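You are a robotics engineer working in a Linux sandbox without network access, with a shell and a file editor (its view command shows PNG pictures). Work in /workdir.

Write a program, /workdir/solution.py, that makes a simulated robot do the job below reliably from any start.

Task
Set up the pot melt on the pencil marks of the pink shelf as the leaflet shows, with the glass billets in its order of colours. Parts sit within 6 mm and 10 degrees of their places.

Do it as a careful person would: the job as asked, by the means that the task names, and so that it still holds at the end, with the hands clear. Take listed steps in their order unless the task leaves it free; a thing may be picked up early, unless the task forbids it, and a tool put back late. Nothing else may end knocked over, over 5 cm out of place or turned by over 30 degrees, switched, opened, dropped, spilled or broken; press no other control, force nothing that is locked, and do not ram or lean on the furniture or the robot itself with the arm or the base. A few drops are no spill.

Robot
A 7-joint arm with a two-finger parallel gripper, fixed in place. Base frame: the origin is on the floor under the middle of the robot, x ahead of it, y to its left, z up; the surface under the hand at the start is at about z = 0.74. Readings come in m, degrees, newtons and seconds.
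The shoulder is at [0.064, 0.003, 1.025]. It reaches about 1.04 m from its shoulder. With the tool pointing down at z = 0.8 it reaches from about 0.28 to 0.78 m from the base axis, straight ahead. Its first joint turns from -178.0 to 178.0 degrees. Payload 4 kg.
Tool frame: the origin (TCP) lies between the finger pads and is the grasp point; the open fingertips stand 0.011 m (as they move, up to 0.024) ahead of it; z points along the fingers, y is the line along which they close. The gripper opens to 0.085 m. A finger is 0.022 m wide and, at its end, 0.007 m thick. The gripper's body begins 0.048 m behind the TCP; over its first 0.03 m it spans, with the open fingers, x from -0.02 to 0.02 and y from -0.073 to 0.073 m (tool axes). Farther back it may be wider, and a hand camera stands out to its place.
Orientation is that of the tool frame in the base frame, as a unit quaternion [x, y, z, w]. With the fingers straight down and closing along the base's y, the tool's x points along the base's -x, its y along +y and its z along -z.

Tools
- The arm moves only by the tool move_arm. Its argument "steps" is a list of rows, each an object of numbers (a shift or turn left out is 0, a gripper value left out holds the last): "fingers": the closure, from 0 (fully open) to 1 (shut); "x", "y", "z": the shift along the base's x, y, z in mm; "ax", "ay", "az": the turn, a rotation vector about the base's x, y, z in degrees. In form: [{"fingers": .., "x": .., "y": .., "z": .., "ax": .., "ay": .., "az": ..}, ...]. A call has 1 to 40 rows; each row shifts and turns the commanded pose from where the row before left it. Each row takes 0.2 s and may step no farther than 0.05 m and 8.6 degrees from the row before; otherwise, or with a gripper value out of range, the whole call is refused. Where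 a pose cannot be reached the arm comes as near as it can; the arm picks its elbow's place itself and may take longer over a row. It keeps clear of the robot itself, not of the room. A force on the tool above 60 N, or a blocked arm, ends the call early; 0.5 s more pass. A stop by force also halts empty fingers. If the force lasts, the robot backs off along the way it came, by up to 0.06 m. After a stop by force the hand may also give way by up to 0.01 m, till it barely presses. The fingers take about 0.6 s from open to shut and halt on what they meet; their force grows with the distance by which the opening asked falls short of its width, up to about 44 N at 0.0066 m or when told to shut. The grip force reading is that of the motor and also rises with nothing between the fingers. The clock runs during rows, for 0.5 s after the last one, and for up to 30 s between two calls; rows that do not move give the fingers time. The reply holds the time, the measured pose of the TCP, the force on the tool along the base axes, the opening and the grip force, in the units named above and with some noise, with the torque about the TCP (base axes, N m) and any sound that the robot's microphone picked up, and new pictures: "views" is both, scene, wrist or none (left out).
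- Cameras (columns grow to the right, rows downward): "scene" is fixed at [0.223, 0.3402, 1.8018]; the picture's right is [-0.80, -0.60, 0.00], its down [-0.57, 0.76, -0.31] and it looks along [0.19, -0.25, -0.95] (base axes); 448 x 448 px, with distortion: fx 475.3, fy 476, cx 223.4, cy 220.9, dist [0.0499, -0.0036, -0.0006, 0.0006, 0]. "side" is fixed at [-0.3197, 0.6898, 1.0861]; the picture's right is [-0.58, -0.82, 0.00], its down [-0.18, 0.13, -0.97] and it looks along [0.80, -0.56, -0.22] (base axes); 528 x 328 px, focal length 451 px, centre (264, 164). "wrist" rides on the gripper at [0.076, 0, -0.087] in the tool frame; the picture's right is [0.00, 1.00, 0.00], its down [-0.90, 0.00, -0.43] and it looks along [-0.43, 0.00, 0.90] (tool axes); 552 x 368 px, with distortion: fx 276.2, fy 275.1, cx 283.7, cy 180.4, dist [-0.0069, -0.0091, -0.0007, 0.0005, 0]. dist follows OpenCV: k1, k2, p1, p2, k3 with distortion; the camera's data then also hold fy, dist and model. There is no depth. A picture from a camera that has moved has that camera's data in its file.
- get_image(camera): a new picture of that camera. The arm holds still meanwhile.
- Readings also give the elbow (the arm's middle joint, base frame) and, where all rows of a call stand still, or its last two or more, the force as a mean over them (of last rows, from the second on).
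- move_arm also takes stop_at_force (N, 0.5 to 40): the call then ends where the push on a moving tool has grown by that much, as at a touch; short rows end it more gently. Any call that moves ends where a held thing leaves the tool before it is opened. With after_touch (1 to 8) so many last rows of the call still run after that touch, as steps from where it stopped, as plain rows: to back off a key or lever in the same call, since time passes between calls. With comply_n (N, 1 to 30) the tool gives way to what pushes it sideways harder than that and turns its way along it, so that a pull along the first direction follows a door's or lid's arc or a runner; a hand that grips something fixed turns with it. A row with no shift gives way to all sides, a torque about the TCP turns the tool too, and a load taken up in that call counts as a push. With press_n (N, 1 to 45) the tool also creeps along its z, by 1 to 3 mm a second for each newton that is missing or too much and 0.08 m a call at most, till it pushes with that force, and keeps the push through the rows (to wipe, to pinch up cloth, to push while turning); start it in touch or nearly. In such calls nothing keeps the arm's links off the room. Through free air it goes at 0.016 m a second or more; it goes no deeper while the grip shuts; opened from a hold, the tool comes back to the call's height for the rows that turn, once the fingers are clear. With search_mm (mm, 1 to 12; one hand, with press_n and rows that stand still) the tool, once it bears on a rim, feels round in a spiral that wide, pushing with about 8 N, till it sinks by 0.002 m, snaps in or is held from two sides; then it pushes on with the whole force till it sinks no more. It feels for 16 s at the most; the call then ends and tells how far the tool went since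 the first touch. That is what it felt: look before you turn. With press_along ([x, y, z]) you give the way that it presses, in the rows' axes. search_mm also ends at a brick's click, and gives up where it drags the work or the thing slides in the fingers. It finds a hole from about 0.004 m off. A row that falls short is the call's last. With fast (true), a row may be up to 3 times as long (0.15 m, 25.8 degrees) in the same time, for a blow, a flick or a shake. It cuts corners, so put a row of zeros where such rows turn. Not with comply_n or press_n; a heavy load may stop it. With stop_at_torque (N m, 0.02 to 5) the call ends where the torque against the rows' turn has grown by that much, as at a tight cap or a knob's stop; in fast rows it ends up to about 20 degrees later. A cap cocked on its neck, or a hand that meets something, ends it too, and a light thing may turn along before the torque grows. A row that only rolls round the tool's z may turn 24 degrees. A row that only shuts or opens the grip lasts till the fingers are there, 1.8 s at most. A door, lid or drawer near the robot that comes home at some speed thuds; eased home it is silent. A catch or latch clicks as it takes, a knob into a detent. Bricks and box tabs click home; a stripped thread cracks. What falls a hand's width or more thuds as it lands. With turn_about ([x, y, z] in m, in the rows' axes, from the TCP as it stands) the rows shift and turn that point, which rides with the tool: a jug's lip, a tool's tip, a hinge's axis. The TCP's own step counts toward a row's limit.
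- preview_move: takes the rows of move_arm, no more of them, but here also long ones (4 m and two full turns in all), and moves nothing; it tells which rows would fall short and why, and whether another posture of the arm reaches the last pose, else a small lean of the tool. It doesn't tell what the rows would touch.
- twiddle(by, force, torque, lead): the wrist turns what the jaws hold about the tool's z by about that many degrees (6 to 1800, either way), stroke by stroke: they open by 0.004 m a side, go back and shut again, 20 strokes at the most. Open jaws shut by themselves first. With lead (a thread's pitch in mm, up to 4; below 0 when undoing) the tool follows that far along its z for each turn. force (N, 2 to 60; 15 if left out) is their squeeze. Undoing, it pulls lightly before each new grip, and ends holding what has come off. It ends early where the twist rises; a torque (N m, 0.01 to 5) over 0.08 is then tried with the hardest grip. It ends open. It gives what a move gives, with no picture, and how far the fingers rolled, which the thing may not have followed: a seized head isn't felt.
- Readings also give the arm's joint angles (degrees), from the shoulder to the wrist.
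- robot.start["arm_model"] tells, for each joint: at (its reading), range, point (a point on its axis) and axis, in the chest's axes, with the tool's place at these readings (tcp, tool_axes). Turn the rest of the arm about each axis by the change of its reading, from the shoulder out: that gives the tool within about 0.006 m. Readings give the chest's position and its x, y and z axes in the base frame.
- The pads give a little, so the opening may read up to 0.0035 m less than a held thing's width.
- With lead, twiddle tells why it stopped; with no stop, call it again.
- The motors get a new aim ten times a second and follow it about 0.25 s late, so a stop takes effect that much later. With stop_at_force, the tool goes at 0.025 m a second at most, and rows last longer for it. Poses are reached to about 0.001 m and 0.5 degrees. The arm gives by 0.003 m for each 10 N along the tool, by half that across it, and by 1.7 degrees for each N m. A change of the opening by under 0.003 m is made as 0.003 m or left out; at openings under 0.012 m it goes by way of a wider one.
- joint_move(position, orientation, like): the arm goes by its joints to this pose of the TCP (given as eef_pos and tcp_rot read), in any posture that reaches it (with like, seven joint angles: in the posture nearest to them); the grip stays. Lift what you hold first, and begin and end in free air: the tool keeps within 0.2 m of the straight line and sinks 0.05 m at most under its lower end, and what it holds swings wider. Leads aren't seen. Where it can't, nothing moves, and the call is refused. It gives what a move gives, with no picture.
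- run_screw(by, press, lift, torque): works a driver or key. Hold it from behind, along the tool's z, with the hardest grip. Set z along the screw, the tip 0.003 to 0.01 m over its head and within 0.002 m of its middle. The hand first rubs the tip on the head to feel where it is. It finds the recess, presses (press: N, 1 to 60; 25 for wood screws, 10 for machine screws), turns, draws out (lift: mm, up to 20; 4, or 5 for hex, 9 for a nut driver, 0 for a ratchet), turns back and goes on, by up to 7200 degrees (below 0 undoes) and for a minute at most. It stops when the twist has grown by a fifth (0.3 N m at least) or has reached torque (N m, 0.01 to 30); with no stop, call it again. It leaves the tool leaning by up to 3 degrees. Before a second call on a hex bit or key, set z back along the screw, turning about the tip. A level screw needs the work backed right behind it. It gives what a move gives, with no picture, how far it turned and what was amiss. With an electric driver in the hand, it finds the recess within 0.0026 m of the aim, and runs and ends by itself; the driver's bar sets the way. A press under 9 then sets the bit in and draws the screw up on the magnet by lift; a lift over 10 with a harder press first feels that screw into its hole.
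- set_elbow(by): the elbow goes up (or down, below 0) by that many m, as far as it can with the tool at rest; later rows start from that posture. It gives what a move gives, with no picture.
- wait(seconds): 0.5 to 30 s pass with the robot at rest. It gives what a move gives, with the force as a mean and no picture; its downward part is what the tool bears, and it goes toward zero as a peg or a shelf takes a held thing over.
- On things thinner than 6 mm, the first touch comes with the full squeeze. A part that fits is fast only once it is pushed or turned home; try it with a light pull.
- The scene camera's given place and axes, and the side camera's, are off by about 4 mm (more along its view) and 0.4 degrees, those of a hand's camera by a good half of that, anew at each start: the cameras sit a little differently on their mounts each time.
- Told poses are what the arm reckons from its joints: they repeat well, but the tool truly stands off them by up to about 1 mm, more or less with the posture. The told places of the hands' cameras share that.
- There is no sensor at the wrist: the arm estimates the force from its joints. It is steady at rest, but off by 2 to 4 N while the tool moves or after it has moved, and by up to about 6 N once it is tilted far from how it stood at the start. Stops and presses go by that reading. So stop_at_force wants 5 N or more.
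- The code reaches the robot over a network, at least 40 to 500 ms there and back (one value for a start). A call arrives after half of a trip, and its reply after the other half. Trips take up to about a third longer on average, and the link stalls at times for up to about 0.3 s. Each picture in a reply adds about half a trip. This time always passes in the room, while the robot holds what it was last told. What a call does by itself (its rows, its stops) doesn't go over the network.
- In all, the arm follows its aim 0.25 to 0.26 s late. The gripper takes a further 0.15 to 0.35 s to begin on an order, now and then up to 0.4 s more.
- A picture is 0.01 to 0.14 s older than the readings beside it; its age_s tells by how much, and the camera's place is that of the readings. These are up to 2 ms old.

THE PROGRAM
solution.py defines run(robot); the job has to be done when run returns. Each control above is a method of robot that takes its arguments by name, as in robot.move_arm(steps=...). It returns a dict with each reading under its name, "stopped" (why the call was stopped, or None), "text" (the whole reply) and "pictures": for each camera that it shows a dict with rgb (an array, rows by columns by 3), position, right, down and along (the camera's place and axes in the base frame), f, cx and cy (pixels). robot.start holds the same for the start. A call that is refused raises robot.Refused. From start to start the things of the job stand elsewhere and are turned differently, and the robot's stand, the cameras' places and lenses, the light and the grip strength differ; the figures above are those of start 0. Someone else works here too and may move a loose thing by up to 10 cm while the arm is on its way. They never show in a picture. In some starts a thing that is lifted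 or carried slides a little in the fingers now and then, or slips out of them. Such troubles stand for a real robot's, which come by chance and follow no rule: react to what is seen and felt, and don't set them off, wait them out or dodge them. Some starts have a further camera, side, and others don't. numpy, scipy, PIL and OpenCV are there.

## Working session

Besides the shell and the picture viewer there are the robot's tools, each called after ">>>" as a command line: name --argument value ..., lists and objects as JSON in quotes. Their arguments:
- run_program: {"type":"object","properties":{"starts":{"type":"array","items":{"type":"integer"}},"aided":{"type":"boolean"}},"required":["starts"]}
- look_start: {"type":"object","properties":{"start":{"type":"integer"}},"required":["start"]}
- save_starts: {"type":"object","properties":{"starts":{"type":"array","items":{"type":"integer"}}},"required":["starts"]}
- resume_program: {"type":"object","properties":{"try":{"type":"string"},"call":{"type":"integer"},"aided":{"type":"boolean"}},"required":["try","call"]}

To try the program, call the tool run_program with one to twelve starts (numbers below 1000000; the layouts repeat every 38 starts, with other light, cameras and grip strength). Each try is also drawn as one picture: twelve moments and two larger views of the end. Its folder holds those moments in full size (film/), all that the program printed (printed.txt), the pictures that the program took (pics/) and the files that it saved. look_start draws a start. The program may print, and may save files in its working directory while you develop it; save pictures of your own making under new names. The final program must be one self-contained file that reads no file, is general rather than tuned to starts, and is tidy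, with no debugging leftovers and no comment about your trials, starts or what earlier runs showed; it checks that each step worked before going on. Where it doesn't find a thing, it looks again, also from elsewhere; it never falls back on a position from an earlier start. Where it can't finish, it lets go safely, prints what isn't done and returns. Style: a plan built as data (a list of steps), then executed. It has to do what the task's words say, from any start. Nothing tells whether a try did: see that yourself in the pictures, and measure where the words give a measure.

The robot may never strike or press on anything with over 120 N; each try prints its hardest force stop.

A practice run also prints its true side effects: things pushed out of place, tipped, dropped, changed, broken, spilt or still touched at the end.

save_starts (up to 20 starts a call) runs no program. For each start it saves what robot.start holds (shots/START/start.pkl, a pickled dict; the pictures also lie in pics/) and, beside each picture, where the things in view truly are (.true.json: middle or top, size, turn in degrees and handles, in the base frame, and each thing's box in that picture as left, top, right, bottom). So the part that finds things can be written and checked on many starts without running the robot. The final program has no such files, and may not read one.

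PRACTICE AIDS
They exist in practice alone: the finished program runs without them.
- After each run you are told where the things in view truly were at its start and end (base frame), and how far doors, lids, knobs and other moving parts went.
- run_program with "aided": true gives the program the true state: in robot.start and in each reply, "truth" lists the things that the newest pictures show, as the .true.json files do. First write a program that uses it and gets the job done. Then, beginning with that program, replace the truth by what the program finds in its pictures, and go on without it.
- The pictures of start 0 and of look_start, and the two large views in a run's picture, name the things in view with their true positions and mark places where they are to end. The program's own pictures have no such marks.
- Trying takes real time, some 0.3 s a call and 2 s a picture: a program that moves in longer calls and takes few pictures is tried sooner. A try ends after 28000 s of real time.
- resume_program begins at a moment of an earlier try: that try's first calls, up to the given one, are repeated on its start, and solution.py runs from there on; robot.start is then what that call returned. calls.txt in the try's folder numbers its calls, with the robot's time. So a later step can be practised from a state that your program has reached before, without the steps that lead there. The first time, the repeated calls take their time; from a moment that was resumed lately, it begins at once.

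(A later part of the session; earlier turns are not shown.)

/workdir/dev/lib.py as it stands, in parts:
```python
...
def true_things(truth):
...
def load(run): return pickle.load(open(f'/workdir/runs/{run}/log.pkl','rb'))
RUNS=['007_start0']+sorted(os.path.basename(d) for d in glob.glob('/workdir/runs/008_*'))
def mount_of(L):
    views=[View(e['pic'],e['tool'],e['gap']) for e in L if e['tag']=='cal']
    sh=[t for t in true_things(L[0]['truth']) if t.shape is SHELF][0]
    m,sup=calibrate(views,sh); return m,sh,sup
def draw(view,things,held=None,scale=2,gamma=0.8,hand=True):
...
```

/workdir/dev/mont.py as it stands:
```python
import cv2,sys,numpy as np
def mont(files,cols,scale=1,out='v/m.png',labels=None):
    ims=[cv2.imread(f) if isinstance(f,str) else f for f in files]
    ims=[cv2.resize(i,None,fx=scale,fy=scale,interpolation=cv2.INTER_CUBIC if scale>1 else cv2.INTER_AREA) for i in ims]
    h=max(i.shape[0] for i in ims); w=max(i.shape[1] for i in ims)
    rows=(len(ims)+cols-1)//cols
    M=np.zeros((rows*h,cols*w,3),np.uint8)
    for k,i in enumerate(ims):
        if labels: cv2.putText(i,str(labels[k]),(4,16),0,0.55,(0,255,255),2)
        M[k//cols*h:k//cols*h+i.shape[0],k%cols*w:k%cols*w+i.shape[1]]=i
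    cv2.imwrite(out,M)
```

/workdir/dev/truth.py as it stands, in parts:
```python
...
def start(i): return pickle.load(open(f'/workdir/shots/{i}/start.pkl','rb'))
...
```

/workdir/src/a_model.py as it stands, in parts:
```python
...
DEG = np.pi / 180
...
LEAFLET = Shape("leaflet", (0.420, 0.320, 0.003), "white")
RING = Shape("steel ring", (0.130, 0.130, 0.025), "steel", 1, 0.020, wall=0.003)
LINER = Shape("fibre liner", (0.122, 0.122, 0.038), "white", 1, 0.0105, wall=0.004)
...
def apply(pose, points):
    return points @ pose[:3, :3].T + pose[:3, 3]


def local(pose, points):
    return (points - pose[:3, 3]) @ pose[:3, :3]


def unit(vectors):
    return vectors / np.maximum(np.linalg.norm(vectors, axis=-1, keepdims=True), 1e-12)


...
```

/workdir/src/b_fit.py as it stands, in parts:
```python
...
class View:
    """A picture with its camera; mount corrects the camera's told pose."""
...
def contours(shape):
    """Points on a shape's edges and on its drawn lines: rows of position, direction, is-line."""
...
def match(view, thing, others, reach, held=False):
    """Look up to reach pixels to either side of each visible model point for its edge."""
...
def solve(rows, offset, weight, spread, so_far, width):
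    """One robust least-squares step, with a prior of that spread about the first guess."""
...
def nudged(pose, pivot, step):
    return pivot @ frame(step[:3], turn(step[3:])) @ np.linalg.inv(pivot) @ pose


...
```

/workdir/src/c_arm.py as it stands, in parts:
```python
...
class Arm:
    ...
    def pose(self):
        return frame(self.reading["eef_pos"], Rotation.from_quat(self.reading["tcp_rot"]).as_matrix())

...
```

View /workdir/v/a.png

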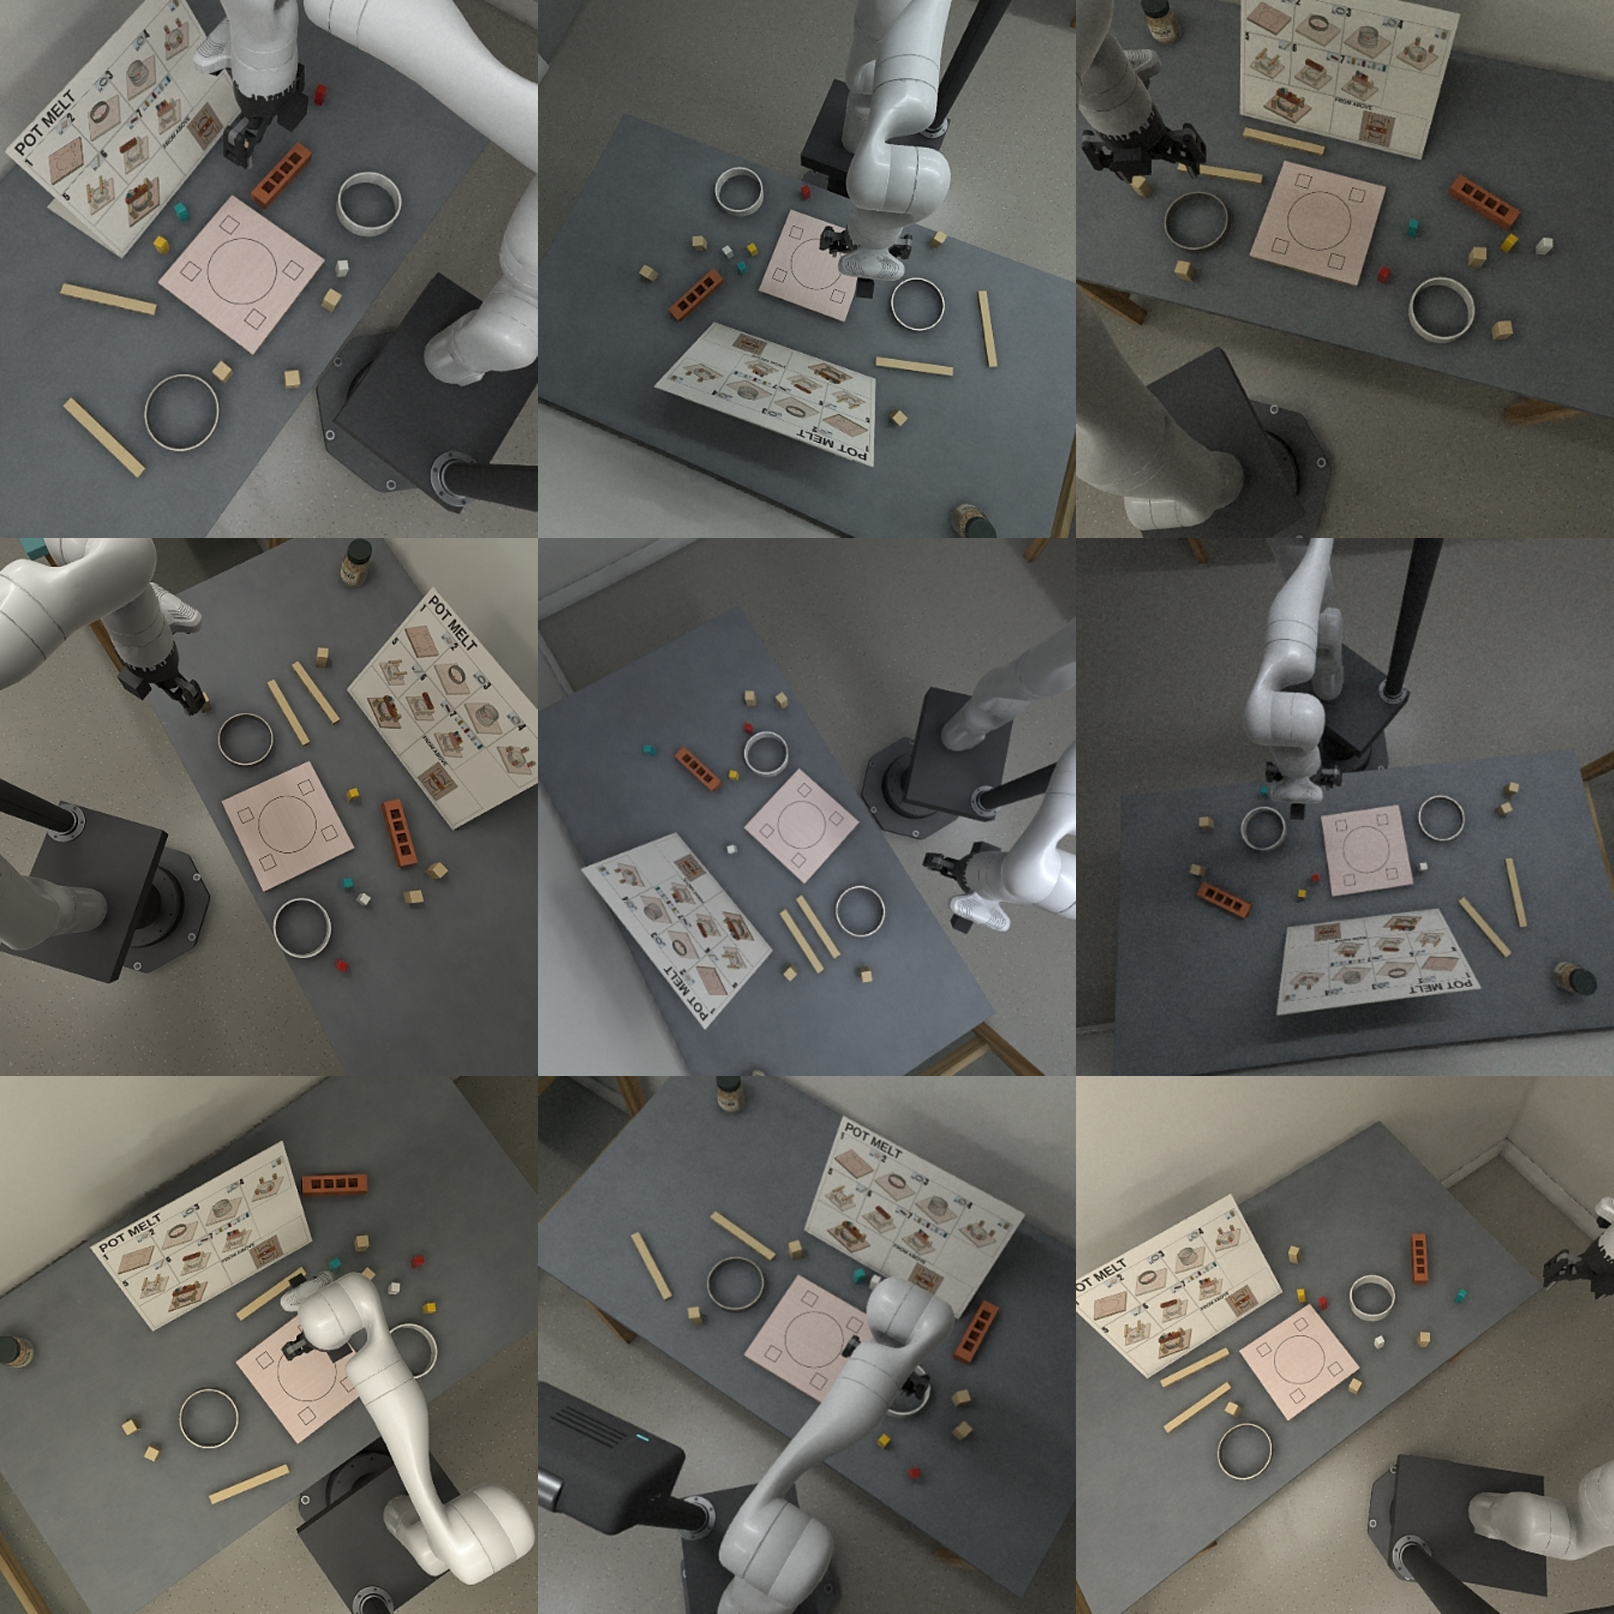

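```bash
cd /workdir/dev && cat > t5.py <<'EOF'
from lib import *
import json
for s in range(0,38):
    st=pickle.load(open(f'../shots/{s}/start.pkl','rb'))
    T=json.load(open(f'../shots/{s}/pics/000_scene.true.json'))
    T=T if isinstance(T,list) else T.get('things',T)
    sh=[t for t in T if t['name']=='marked melt shelf']
    p=np.array(st['eef_pos']); R=Rotation.from_quat(st['tcp_rot']).as_matrix()
    c=sh[0]['centre'] if sh else [0,0]
    print(s,round(np.arctan2(p[1],p[0])/DEG),round(np.hypot(*p[:2]),2),round(p[2],2),round(np.arctan2(R[1,0],R[0,0])/DEG),'shelf',round(np.arctan2(c[1],c[0])/DEG),round(np.hypot(*c[:2]),2),end=' | ')
    if s%3==2: print()
ims=[]
for r in ('008_start3','008_start14','008_start5'):
    L=load(r); m,sh,_=mount_of(L)
    for tag in ('hover steel ring','low fibre liner'):
        e=[e for e in L if e['tag']==tag][-1]
        v=View(e['pic'],e['tool'],e['gap'],m)
        ims.append(draw(v,[],None,1.5))
mont(ims,2,1,'../v/a.png')
EOF
python t5.py
```

```text
0 1 0.47 1.03 180 shelf 12 0.48 | 1 15 0.48 1.03 180 shelf 51 0.52 | 2 75 0.46 0.98 -180 shelf 40 0.57 | 
3 43 0.46 1.01 -180 shelf 63 0.57 | 4 32 0.54 1.03 180 shelf 47 0.53 | 5 -3 0.46 1.02 -180 shelf 54 0.62 | 
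6 -16 0.54 0.99 180 shelf 8 0.46 | 7 21 0.46 1.05 180 shelf 14 0.43 | 8 49 0.46 1.05 180 shelf 39 0.61 | 
9 56 0.49 1.06 180 shelf 40 0.51 | 10 14 0.52 1.0 180 shelf 3 0.43 | 11 0 0.46 1.05 -180 shelf 47 0.51 | 
12 56 0.45 1.0 -180 shelf 38 0.52 | 13 25 0.46 1.03 -180 shelf 51 0.52 | 14 58 0.46 1.0 -180 shelf 37 0.58 | 
15 34 0.49 1.09 -180 shelf 31 0.54 | 16 69 0.46 1.04 180 shelf 38 0.51 | 17 64 0.45 1.02 180 shelf 35 0.53 | 
18 21 0.46 1.02 180 shelf 1 0.46 | 19 9 0.46 1.08 -180 shelf 47 0.55 | 20 -27 0.54 1.02 -180 shelf 16 0.54 | 
21 31 0.51 0.98 180 shelf 47 0.57 | 22 22 0.5 1.04 180 shelf -1 0.46 | 23 -4 0.49 1.08 180 shelf -1 0.44 | 
24 67 0.46 1.0 180 shelf 37 0.6 | 25 -40 0.54 0.98 180 shelf -11 0.38 | 26 -27 0.46 1.09 180 shelf 0 0.48 | 
27 39 0.46 1.05 180 shelf 37 0.52 | 28 -7 0.53 1.01 -180 shelf 52 0.48 | 29 1 0.46 1.04 180 shelf 40 0.63 | 
30 -13 0.52 1.05 180 shelf 13 0.47 | 31 -15 0.48 1.03 -180 shelf 33 0.51 | 32 70 0.46 1.01 180 shelf 50 0.57 | 
33 -10 0.49 1.01 180 shelf 11 0.45 | 34 -49 0.43 1.0 180 shelf -12 0.5 | 35 53 0.47 1.02 180 shelf 50 0.54 | 
36 19 0.5 1.0 180 shelf 46 0.6 | 37 -18 0.54 1.02 180 shelf 0 0.46 | 
```

View /workdir/v/a.png

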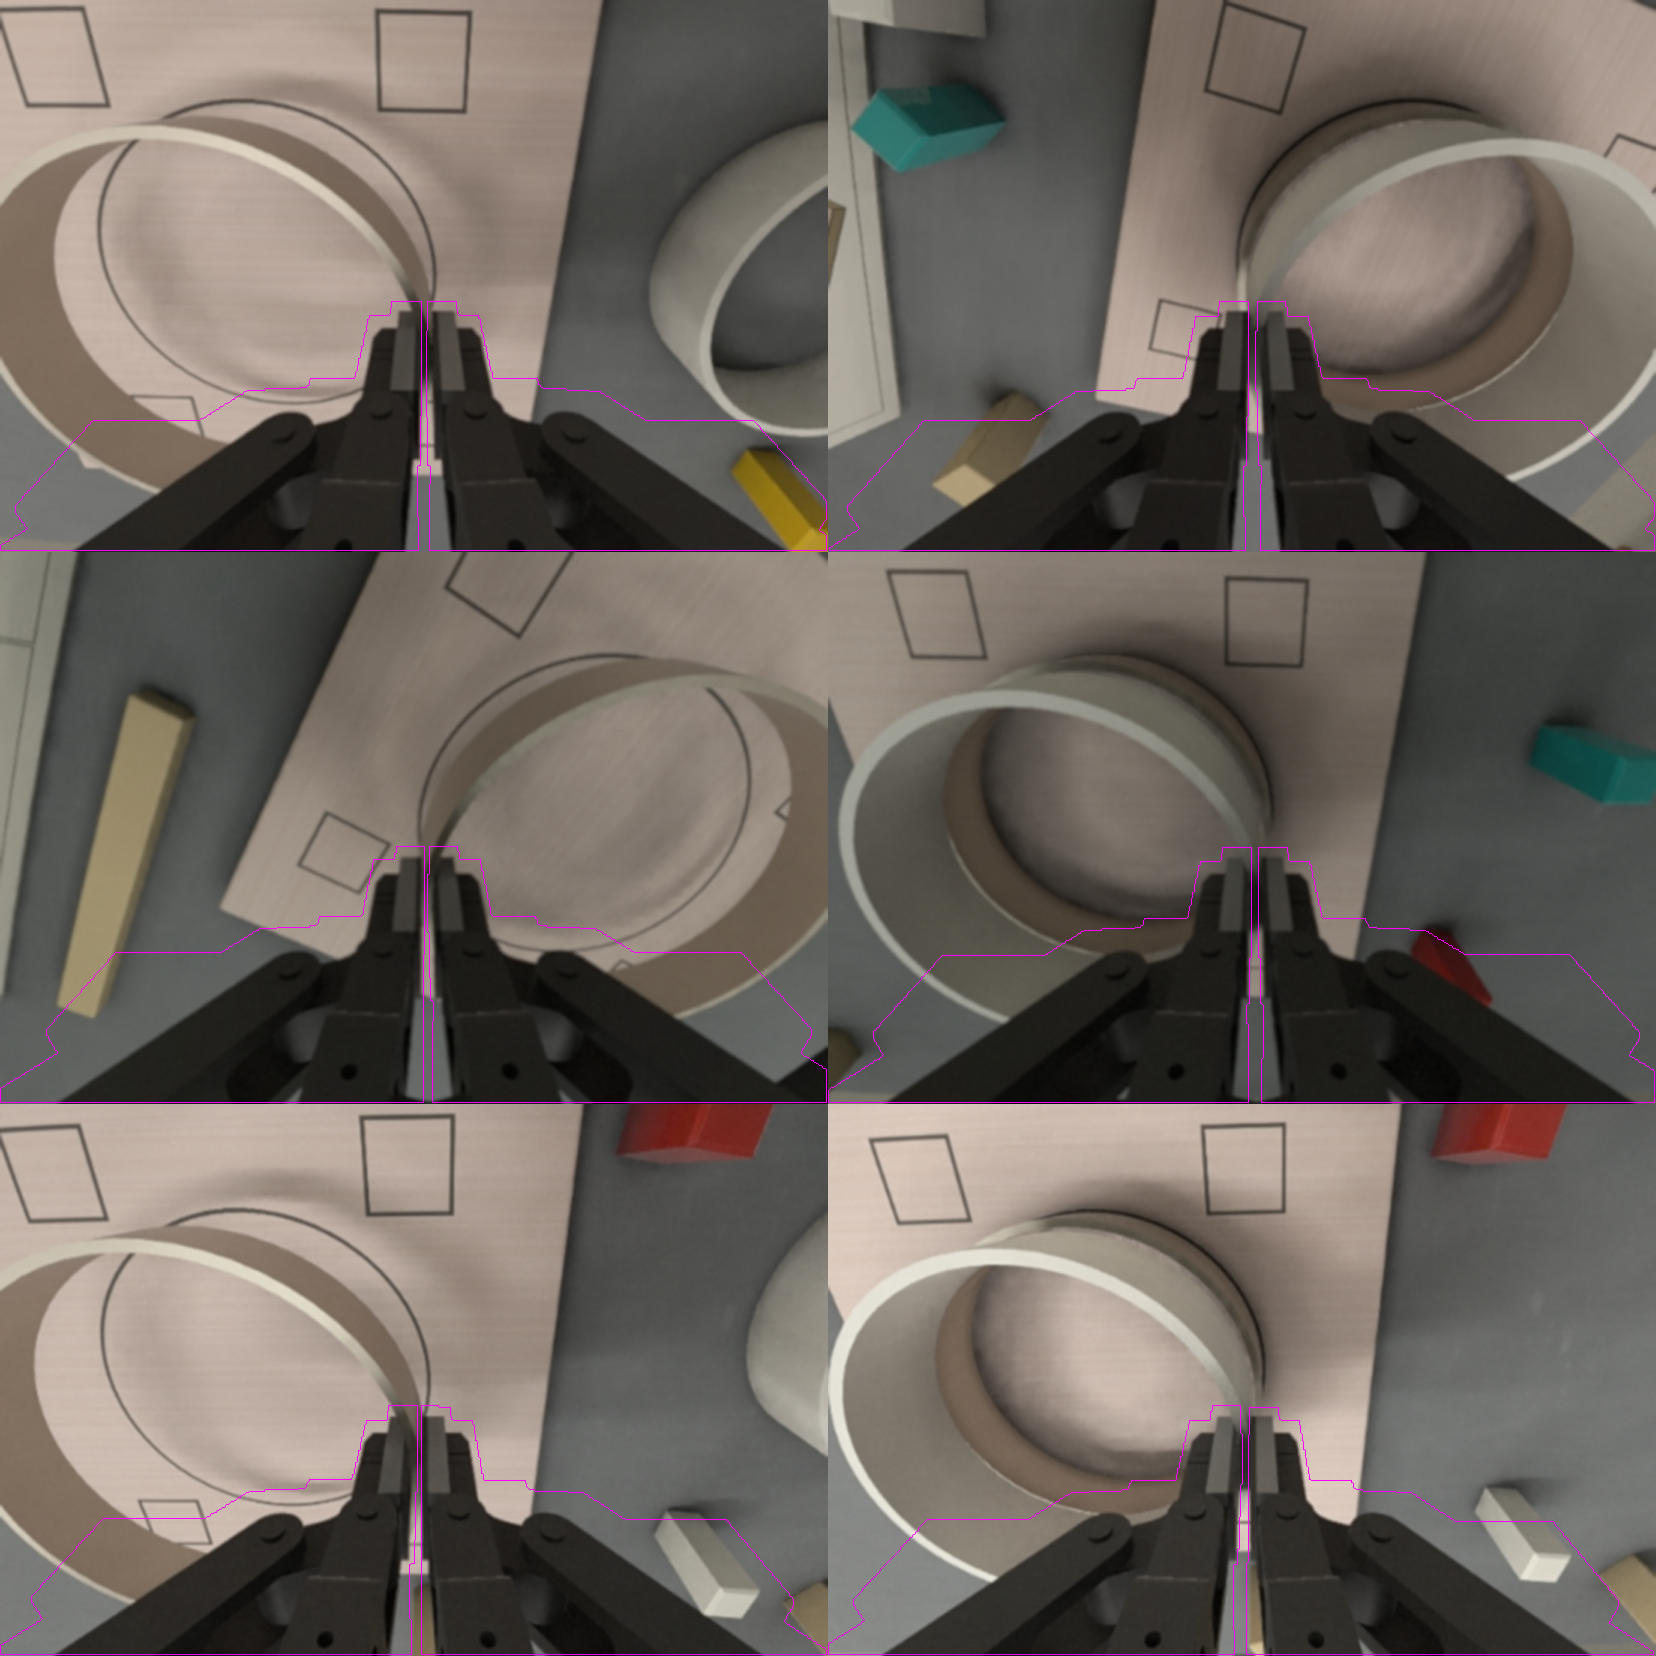

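```bash
cd /workdir/dev && cat > t6.py <<'EOF'
from lib import *
def chroma(view):
    log=np.log(cv2.GaussianBlur(view.image,(0,0),0.8)+4)
    return log[...,0]-log[...,1],log[...,1]-log[...,2]
def classes(r,y):
    return {'teal':r<-0.2,'red':(r>0.35)&(y<0.38*r),'clay':(r>0.3)&(y>0.38*r)&(y<1.3*r),'yellow':(y>0.55)&(y>2.5*r),
      'tan':(y>0.17)&(y<0.48)&(r>0.06)&(y>1.15*r),'pink':(r>0.09)&(r<0.25)&(y<r),'white':(r+y>0.055)&(r<0.09)&(r>-0.01)&(y<0.17)}
COL={'teal':(200,200,0),'red':(0,0,255),'clay':(0,100,200),'yellow':(0,255,255),'tan':(0,180,0),'pink':(255,100,255),'white':(255,255,255)}
ims=[]
for run,k in (('008_start14',1),('008_start2',1),('008_start21',0),('008_start10',2),('008_start5',1),('007_start0',1)):
    L=load(run); m,sh,_=mount_of(L)
    e=[e for e in L if e['tag']=='survey2'][k]
    v=View(e['pic'],e['tool'],e['gap'],m); r,y=chroma(v)
    H,a,b=np.histogram2d(r[v.hand==0],y[v.hand==0],80,[[-.2,.2],[-.2,.2]]); H=cv2.GaussianBlur(H,(0,0),1.5); i,j=np.unravel_index(H.argmax(),H.shape)
    print(a[i]+.0025,b[j]+.0025)
    C=classes(r-a[i]-.0025,y-b[j]-.0025); im=np.zeros(v.image.shape,np.uint8)
    for c,mk in C.items(): im[mk]=COL[c]
    im[v.hand>0]//=3
    lev=np.log(v.image.mean(2)+4); th=cv2.morphologyEx(lev,cv2.MORPH_TOPHAT,np.ones((7,7),np.uint8))
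    ims+=[e['pic']['rgb'][...,::-1].copy(),im,cv2.cvtColor((np.clip(th/0.2,0,1)*255).astype(np.uint8),cv2.COLOR_GRAY2BGR)]
mont(ims,3,1,'../v/a.png')
EOF
python t6.py
```

```text
-0.04250000000000001 0.0325
-0.007500000000000008 0.02249999999999999
-0.012500000000000013 -0.012500000000000013
-0.07750000000000001 -0.012500000000000013
-0.01750000000000002 0.02249999999999999
-0.0325 -0.0325
```

View /workdir/v/a.png

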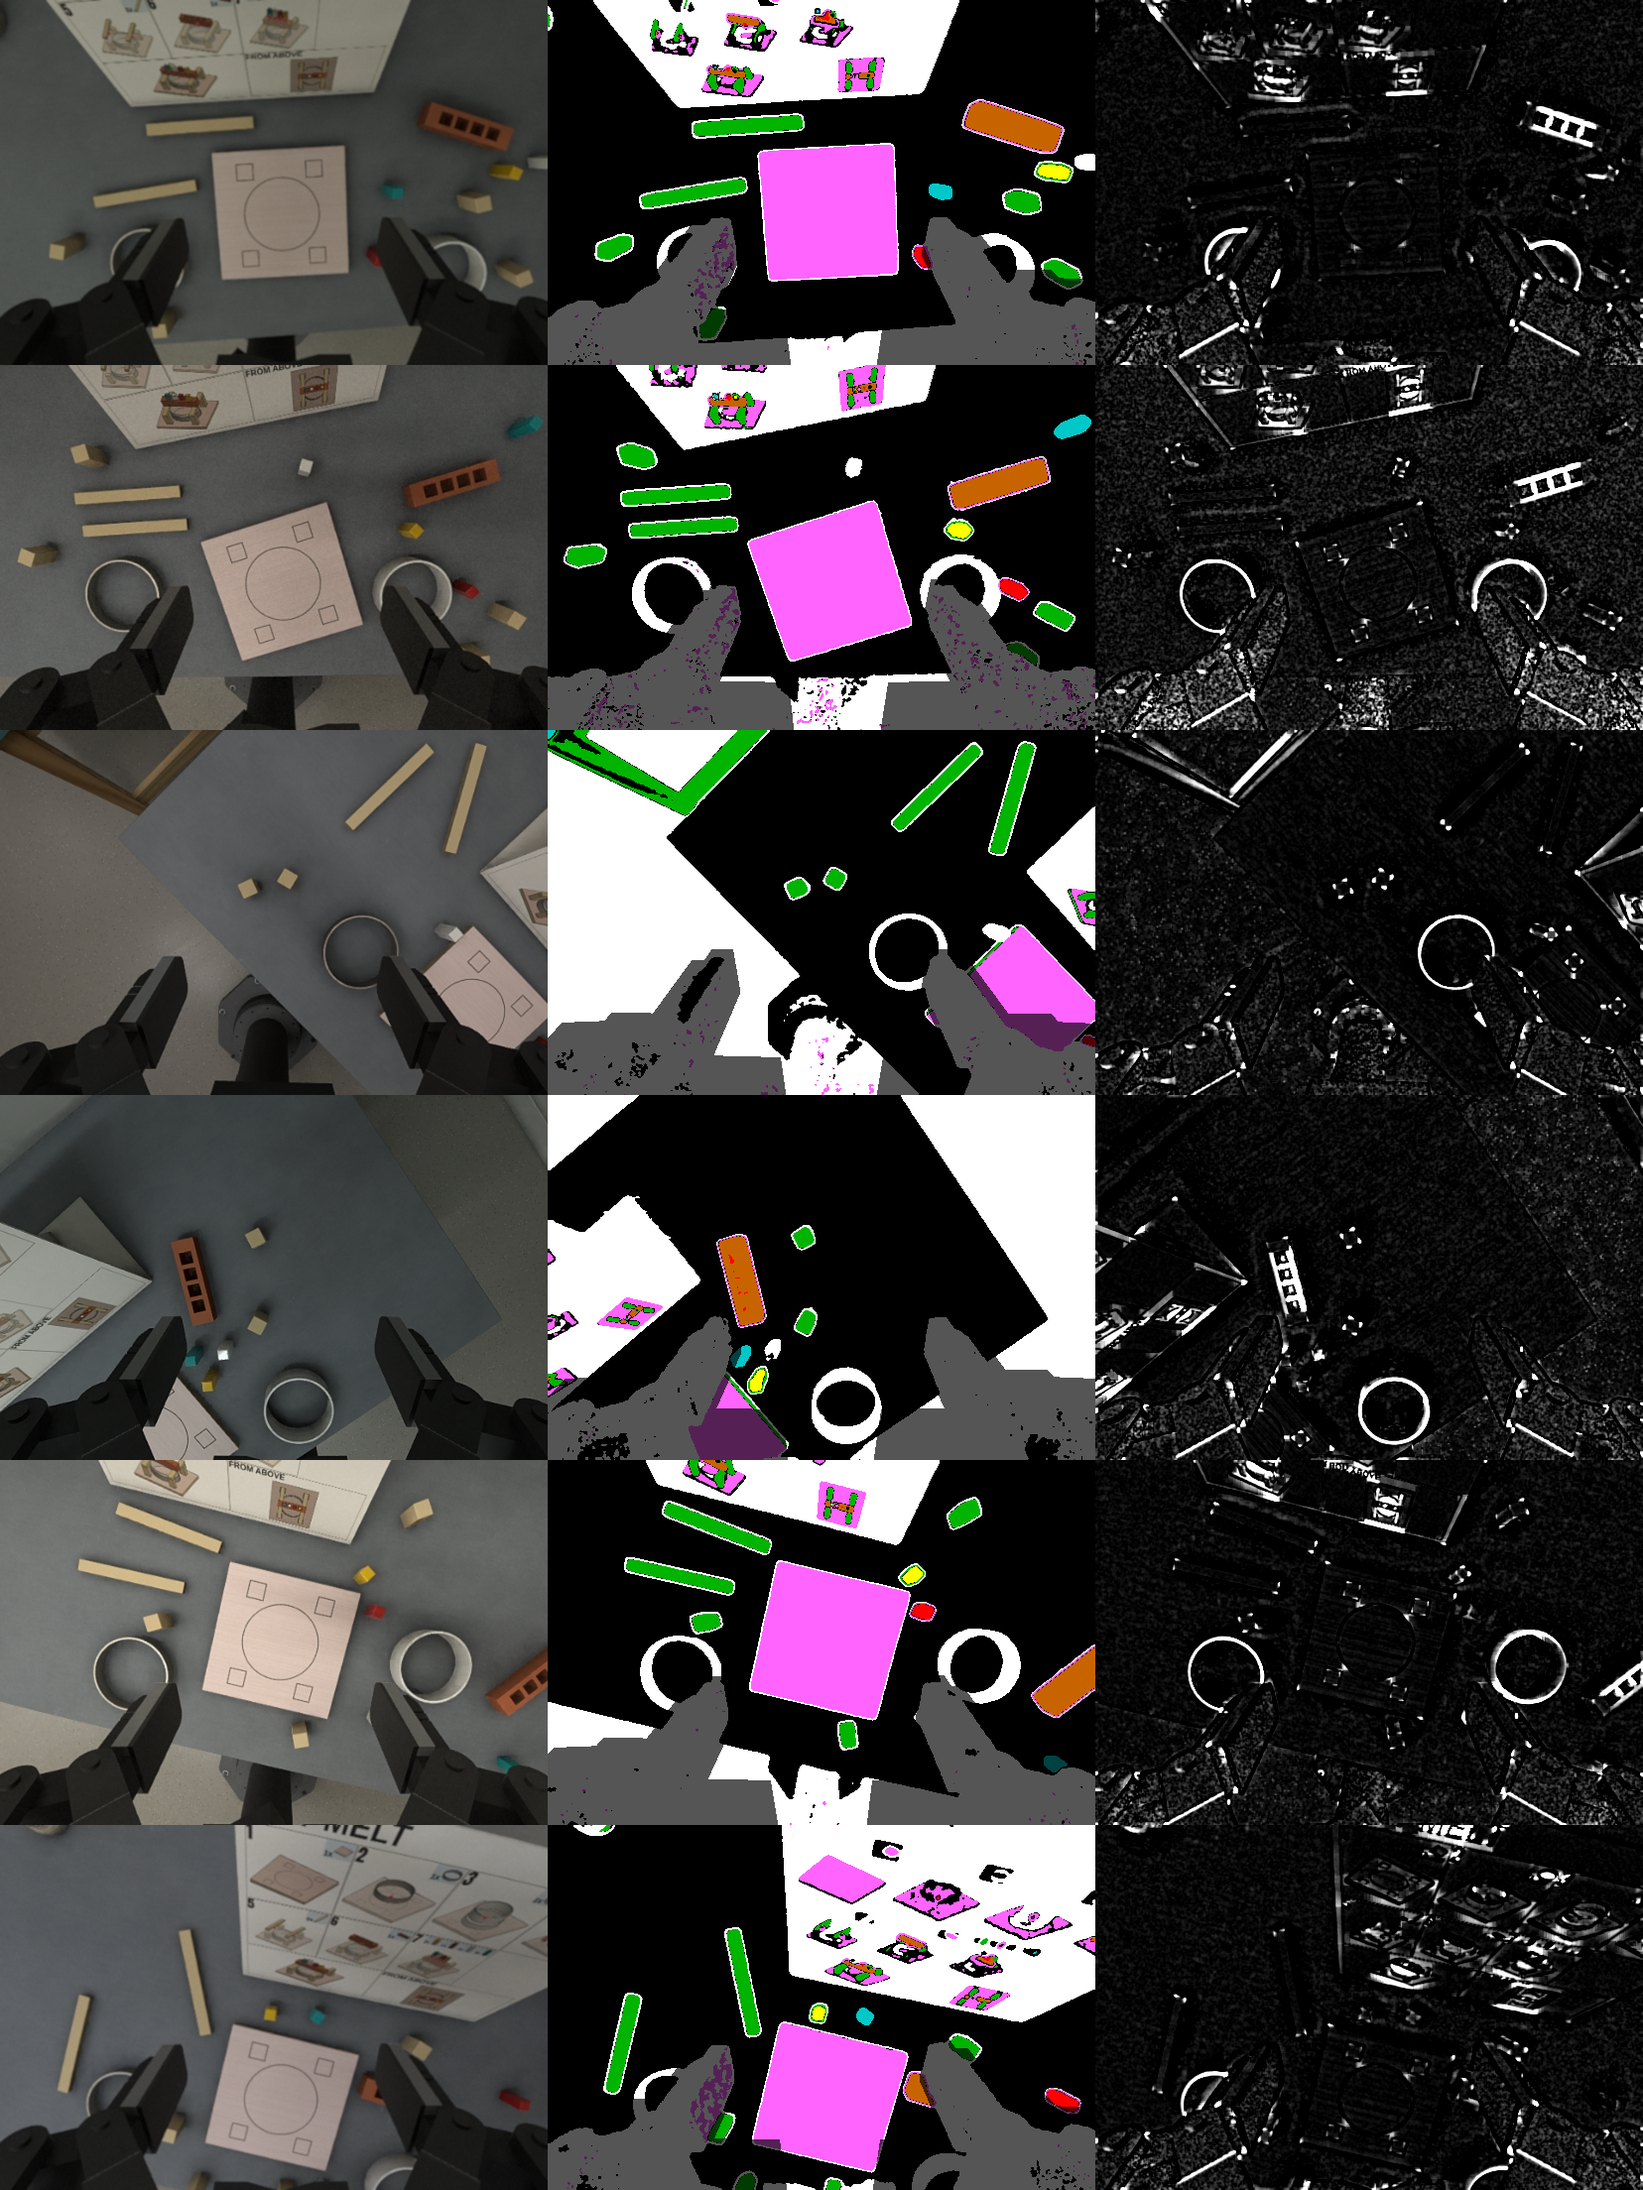

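```bash
cd /workdir/dev && cat > t7.py <<'EOF'
from lib import *
import lib
# residual by edge family for rings seen from near/far at rest
for shape in (RING,LINER):
    R=[];O=[];W=[]
    for run in RUNS:
        L=load(run); m,sh,_=mount_of(L)
        es=[e for e in L if e['tag'] in('far '+shape.name,'near '+shape.name,'survey2','cal')]
        T=true_things([e for e in L if e['tag']=='far '+shape.name][0]['truth']); th=[t for t in T if t.shape is shape][0]
        es=[e for e in es if e['t']<=[x for x in L if x['tag']=='near '+shape.name][0]['t']]
        V=[View(e['pic'],e['tool'],e['gap'],m) for e in es]
        th.pose,_=fit(V[-2],th,[t for t in T if t is not th])
        x=np.zeros(6)
        rows=[];off=[];w=[]
        for v in V[-2:]:
            M=match(v,th,[t for t in T if t is not th],3)
            p=local(th.pose,M.points); rad=np.hypot(p[:,0],p[:,1]); outer=rad>shape.half[0]-shape.wall/2; top=p[:,2]>0
            er=unit((M.points-th.pose[:3,3])*(1,1,0)); s=(M.slope*er).sum(1)
            rows.append(np.c_[M.slope[:,:2],s*outer,s*~outer,M.slope[:,2]*top,M.slope[:,2]*~top]); off.append(M.offset); w.append(M.weight)
        st=solve(np.vstack(rows),np.concatenate(off),np.concatenate(w),np.full(6,0.01),np.zeros(6),1.0)
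        print(shape.name,run,'dx dy dOuter dInner dTop dBottom',st*1000)
# leaflet
for run in RUNS:
    L=load(run); m,sh,_=mount_of(L)
    es=[e for e in L if e['tag'] in('survey2','survey','leaflet')]
    T=true_things(L[0]['truth']); th=[t for t in T if t.shape is LEAFLET][0]; p0=th.pose.copy()
    V=[View(e['pic'],e['tool'],e['gap'],m) for e in es]
    half=np.array([.21,.16,.0015])
    for span in (12,12,8,5,3,2):
        lib.LEAFLET.__dict__['size']=tuple(half*2); contours.cache_clear()
        rows=[];off=[];w=[]
        for v in V:
            M=match(v,th,[],span); p=local(th.pose,M.points)
            sx=(M.slope@th.pose[:3,0])*np.sign(p[:,0])*(abs(p[:,0])>half[0]-1e-4); sy=(M.slope@th.pose[:3,1])*np.sign(p[:,1])*(abs(p[:,1])>half[1]-1e-4)
            rows.append(np.c_[M.rows(th.pose),sx,sy]); off.append(M.offset); w.append(M.weight)
        st=solve(np.vstack(rows),np.concatenate(off),np.concatenate(w),np.array([.02,.02,.02,.1,.1,.1,.02,.02]),np.zeros(8),span/2)
        th.pose=nudged(th.pose,th.pose,st[:6]); half[:2]+=st[6:]
    print(run,'half',half*1000,'lean',np.arcsin(th.pose[2,2])/DEG,'z',round(th.pose[2,3],4),'shift',local(p0,th.pose[:3,3])*1000,'bottom',round(apply(th.pose,np.array([0,-half[1],half[2]]))[2],4),[round(match(v,th,[],2).support,2) for v in V])
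EOF
python t7.py
```

```text
steel ring 007_start0 dx dy dOuter dInner dTop dBottom [ 0.14 -0.14  0.23 -0.36  0.    0.21]
steel ring 008_start10 dx dy dOuter dInner dTop dBottom [-0.04 -0.27 -0.01 -0.17  0.57  0.66]
steel ring 008_start14 dx dy dOuter dInner dTop dBottom [ 0.84 -0.09 -0.11 -0.77  1.18  2.74]
steel ring 008_start17 dx dy dOuter dInner dTop dBottom [ 0.53 -0.25 -0.22 -0.57  1.33  1.59]
steel ring 008_start2 dx dy dOuter dInner dTop dBottom [ 0.06 -0.02  0.64  0.23 -0.36  0.05]
steel ring 008_start21 dx dy dOuter dInner dTop dBottom [-0.37 -0.3  -0.01 -0.16  0.87  0.96]
steel ring 008_start23 dx dy dOuter dInner dTop dBottom [ 0.08 -0.24  0.32 -0.44 -0.53  1.16]
steel ring 008_start3 dx dy dOuter dInner dTop dBottom [ 0.51  0.04 -0.07 -0.54  0.76  1.23]
steel ring 008_start5 dx dy dOuter dInner dTop dBottom [ 0.28 -0.08  0.07 -0.29  0.5   0.63]
fibre liner 007_start0 dx dy dOuter dInner dTop dBottom [ 0.1  -0.08  0.42  0.05  0.23  0.42]
fibre liner 008_start10 dx dy dOuter dInner dTop dBottom [ 0.62 -0.03  0.05  0.07  1.82  2.16]
fibre liner 008_start14 dx dy dOuter dInner dTop dBottom [ 0.37 -0.16  0.22 -0.11  1.11  1.5 ]
fibre liner 008_start17 dx dy dOuter dInner dTop dBottom [ 0.37 -0.1  -0.1  -0.2   1.58  1.86]
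fibre liner 008_start2 dx dy dOuter dInner dTop dBottom [ 0.33 -0.08  0.47  0.26  0.9   1.15]
fibre liner 008_start21 dx dy dOuter dInner dTop dBottom [ 0.21 -0.16  0.21  0.12  0.9   1.06]
fibre liner 008_start23 dx dy dOuter dInner dTop dBottom [ 0.11 -0.14  0.24 -0.22  0.89  1.21]
fibre liner 008_start3 dx dy dOuter dInner dTop dBottom [ 0.3   0.41  0.02 -0.16  1.25  1.45]
fibre liner 008_start5 dx dy dOuter dInner dTop dBottom [ 0.06 -0.33  0.3   0.17  0.68  0.82]
007_start0 half [210.86 160.49   1.5 ] lean 30.206066852397345 z 0.8828 shift [-1.2  -0.51 17.73] bottom 0.7448 [0.0, 1.0, 1.0, 0.97, 0.92, 0.82, 1.0, 0.99, 1.0]
008_start10 half [210.36 159.96   1.5 ] lean 30.074759651432768 z 0.8836 shift [ 0.32 -0.34 18.89] bottom 0.7459 [0.0, 0.96, 0.94, 0.98, 1.0, 0.99, 0.98, 0.99, 0.95]Traceback (most recent call last):
  File "/workdir/dev/t7.py", line 26, in <module>
    T=true_things(L[0]['truth']); th=[t for t in T if t.shape is LEAFLET][0]; p0=th.pose.copy()
                                     ~~~~~~~~~~~~~~~~~~~~~~~~~~~~~~~~~~~~^^^
IndexError: list index out of range
```

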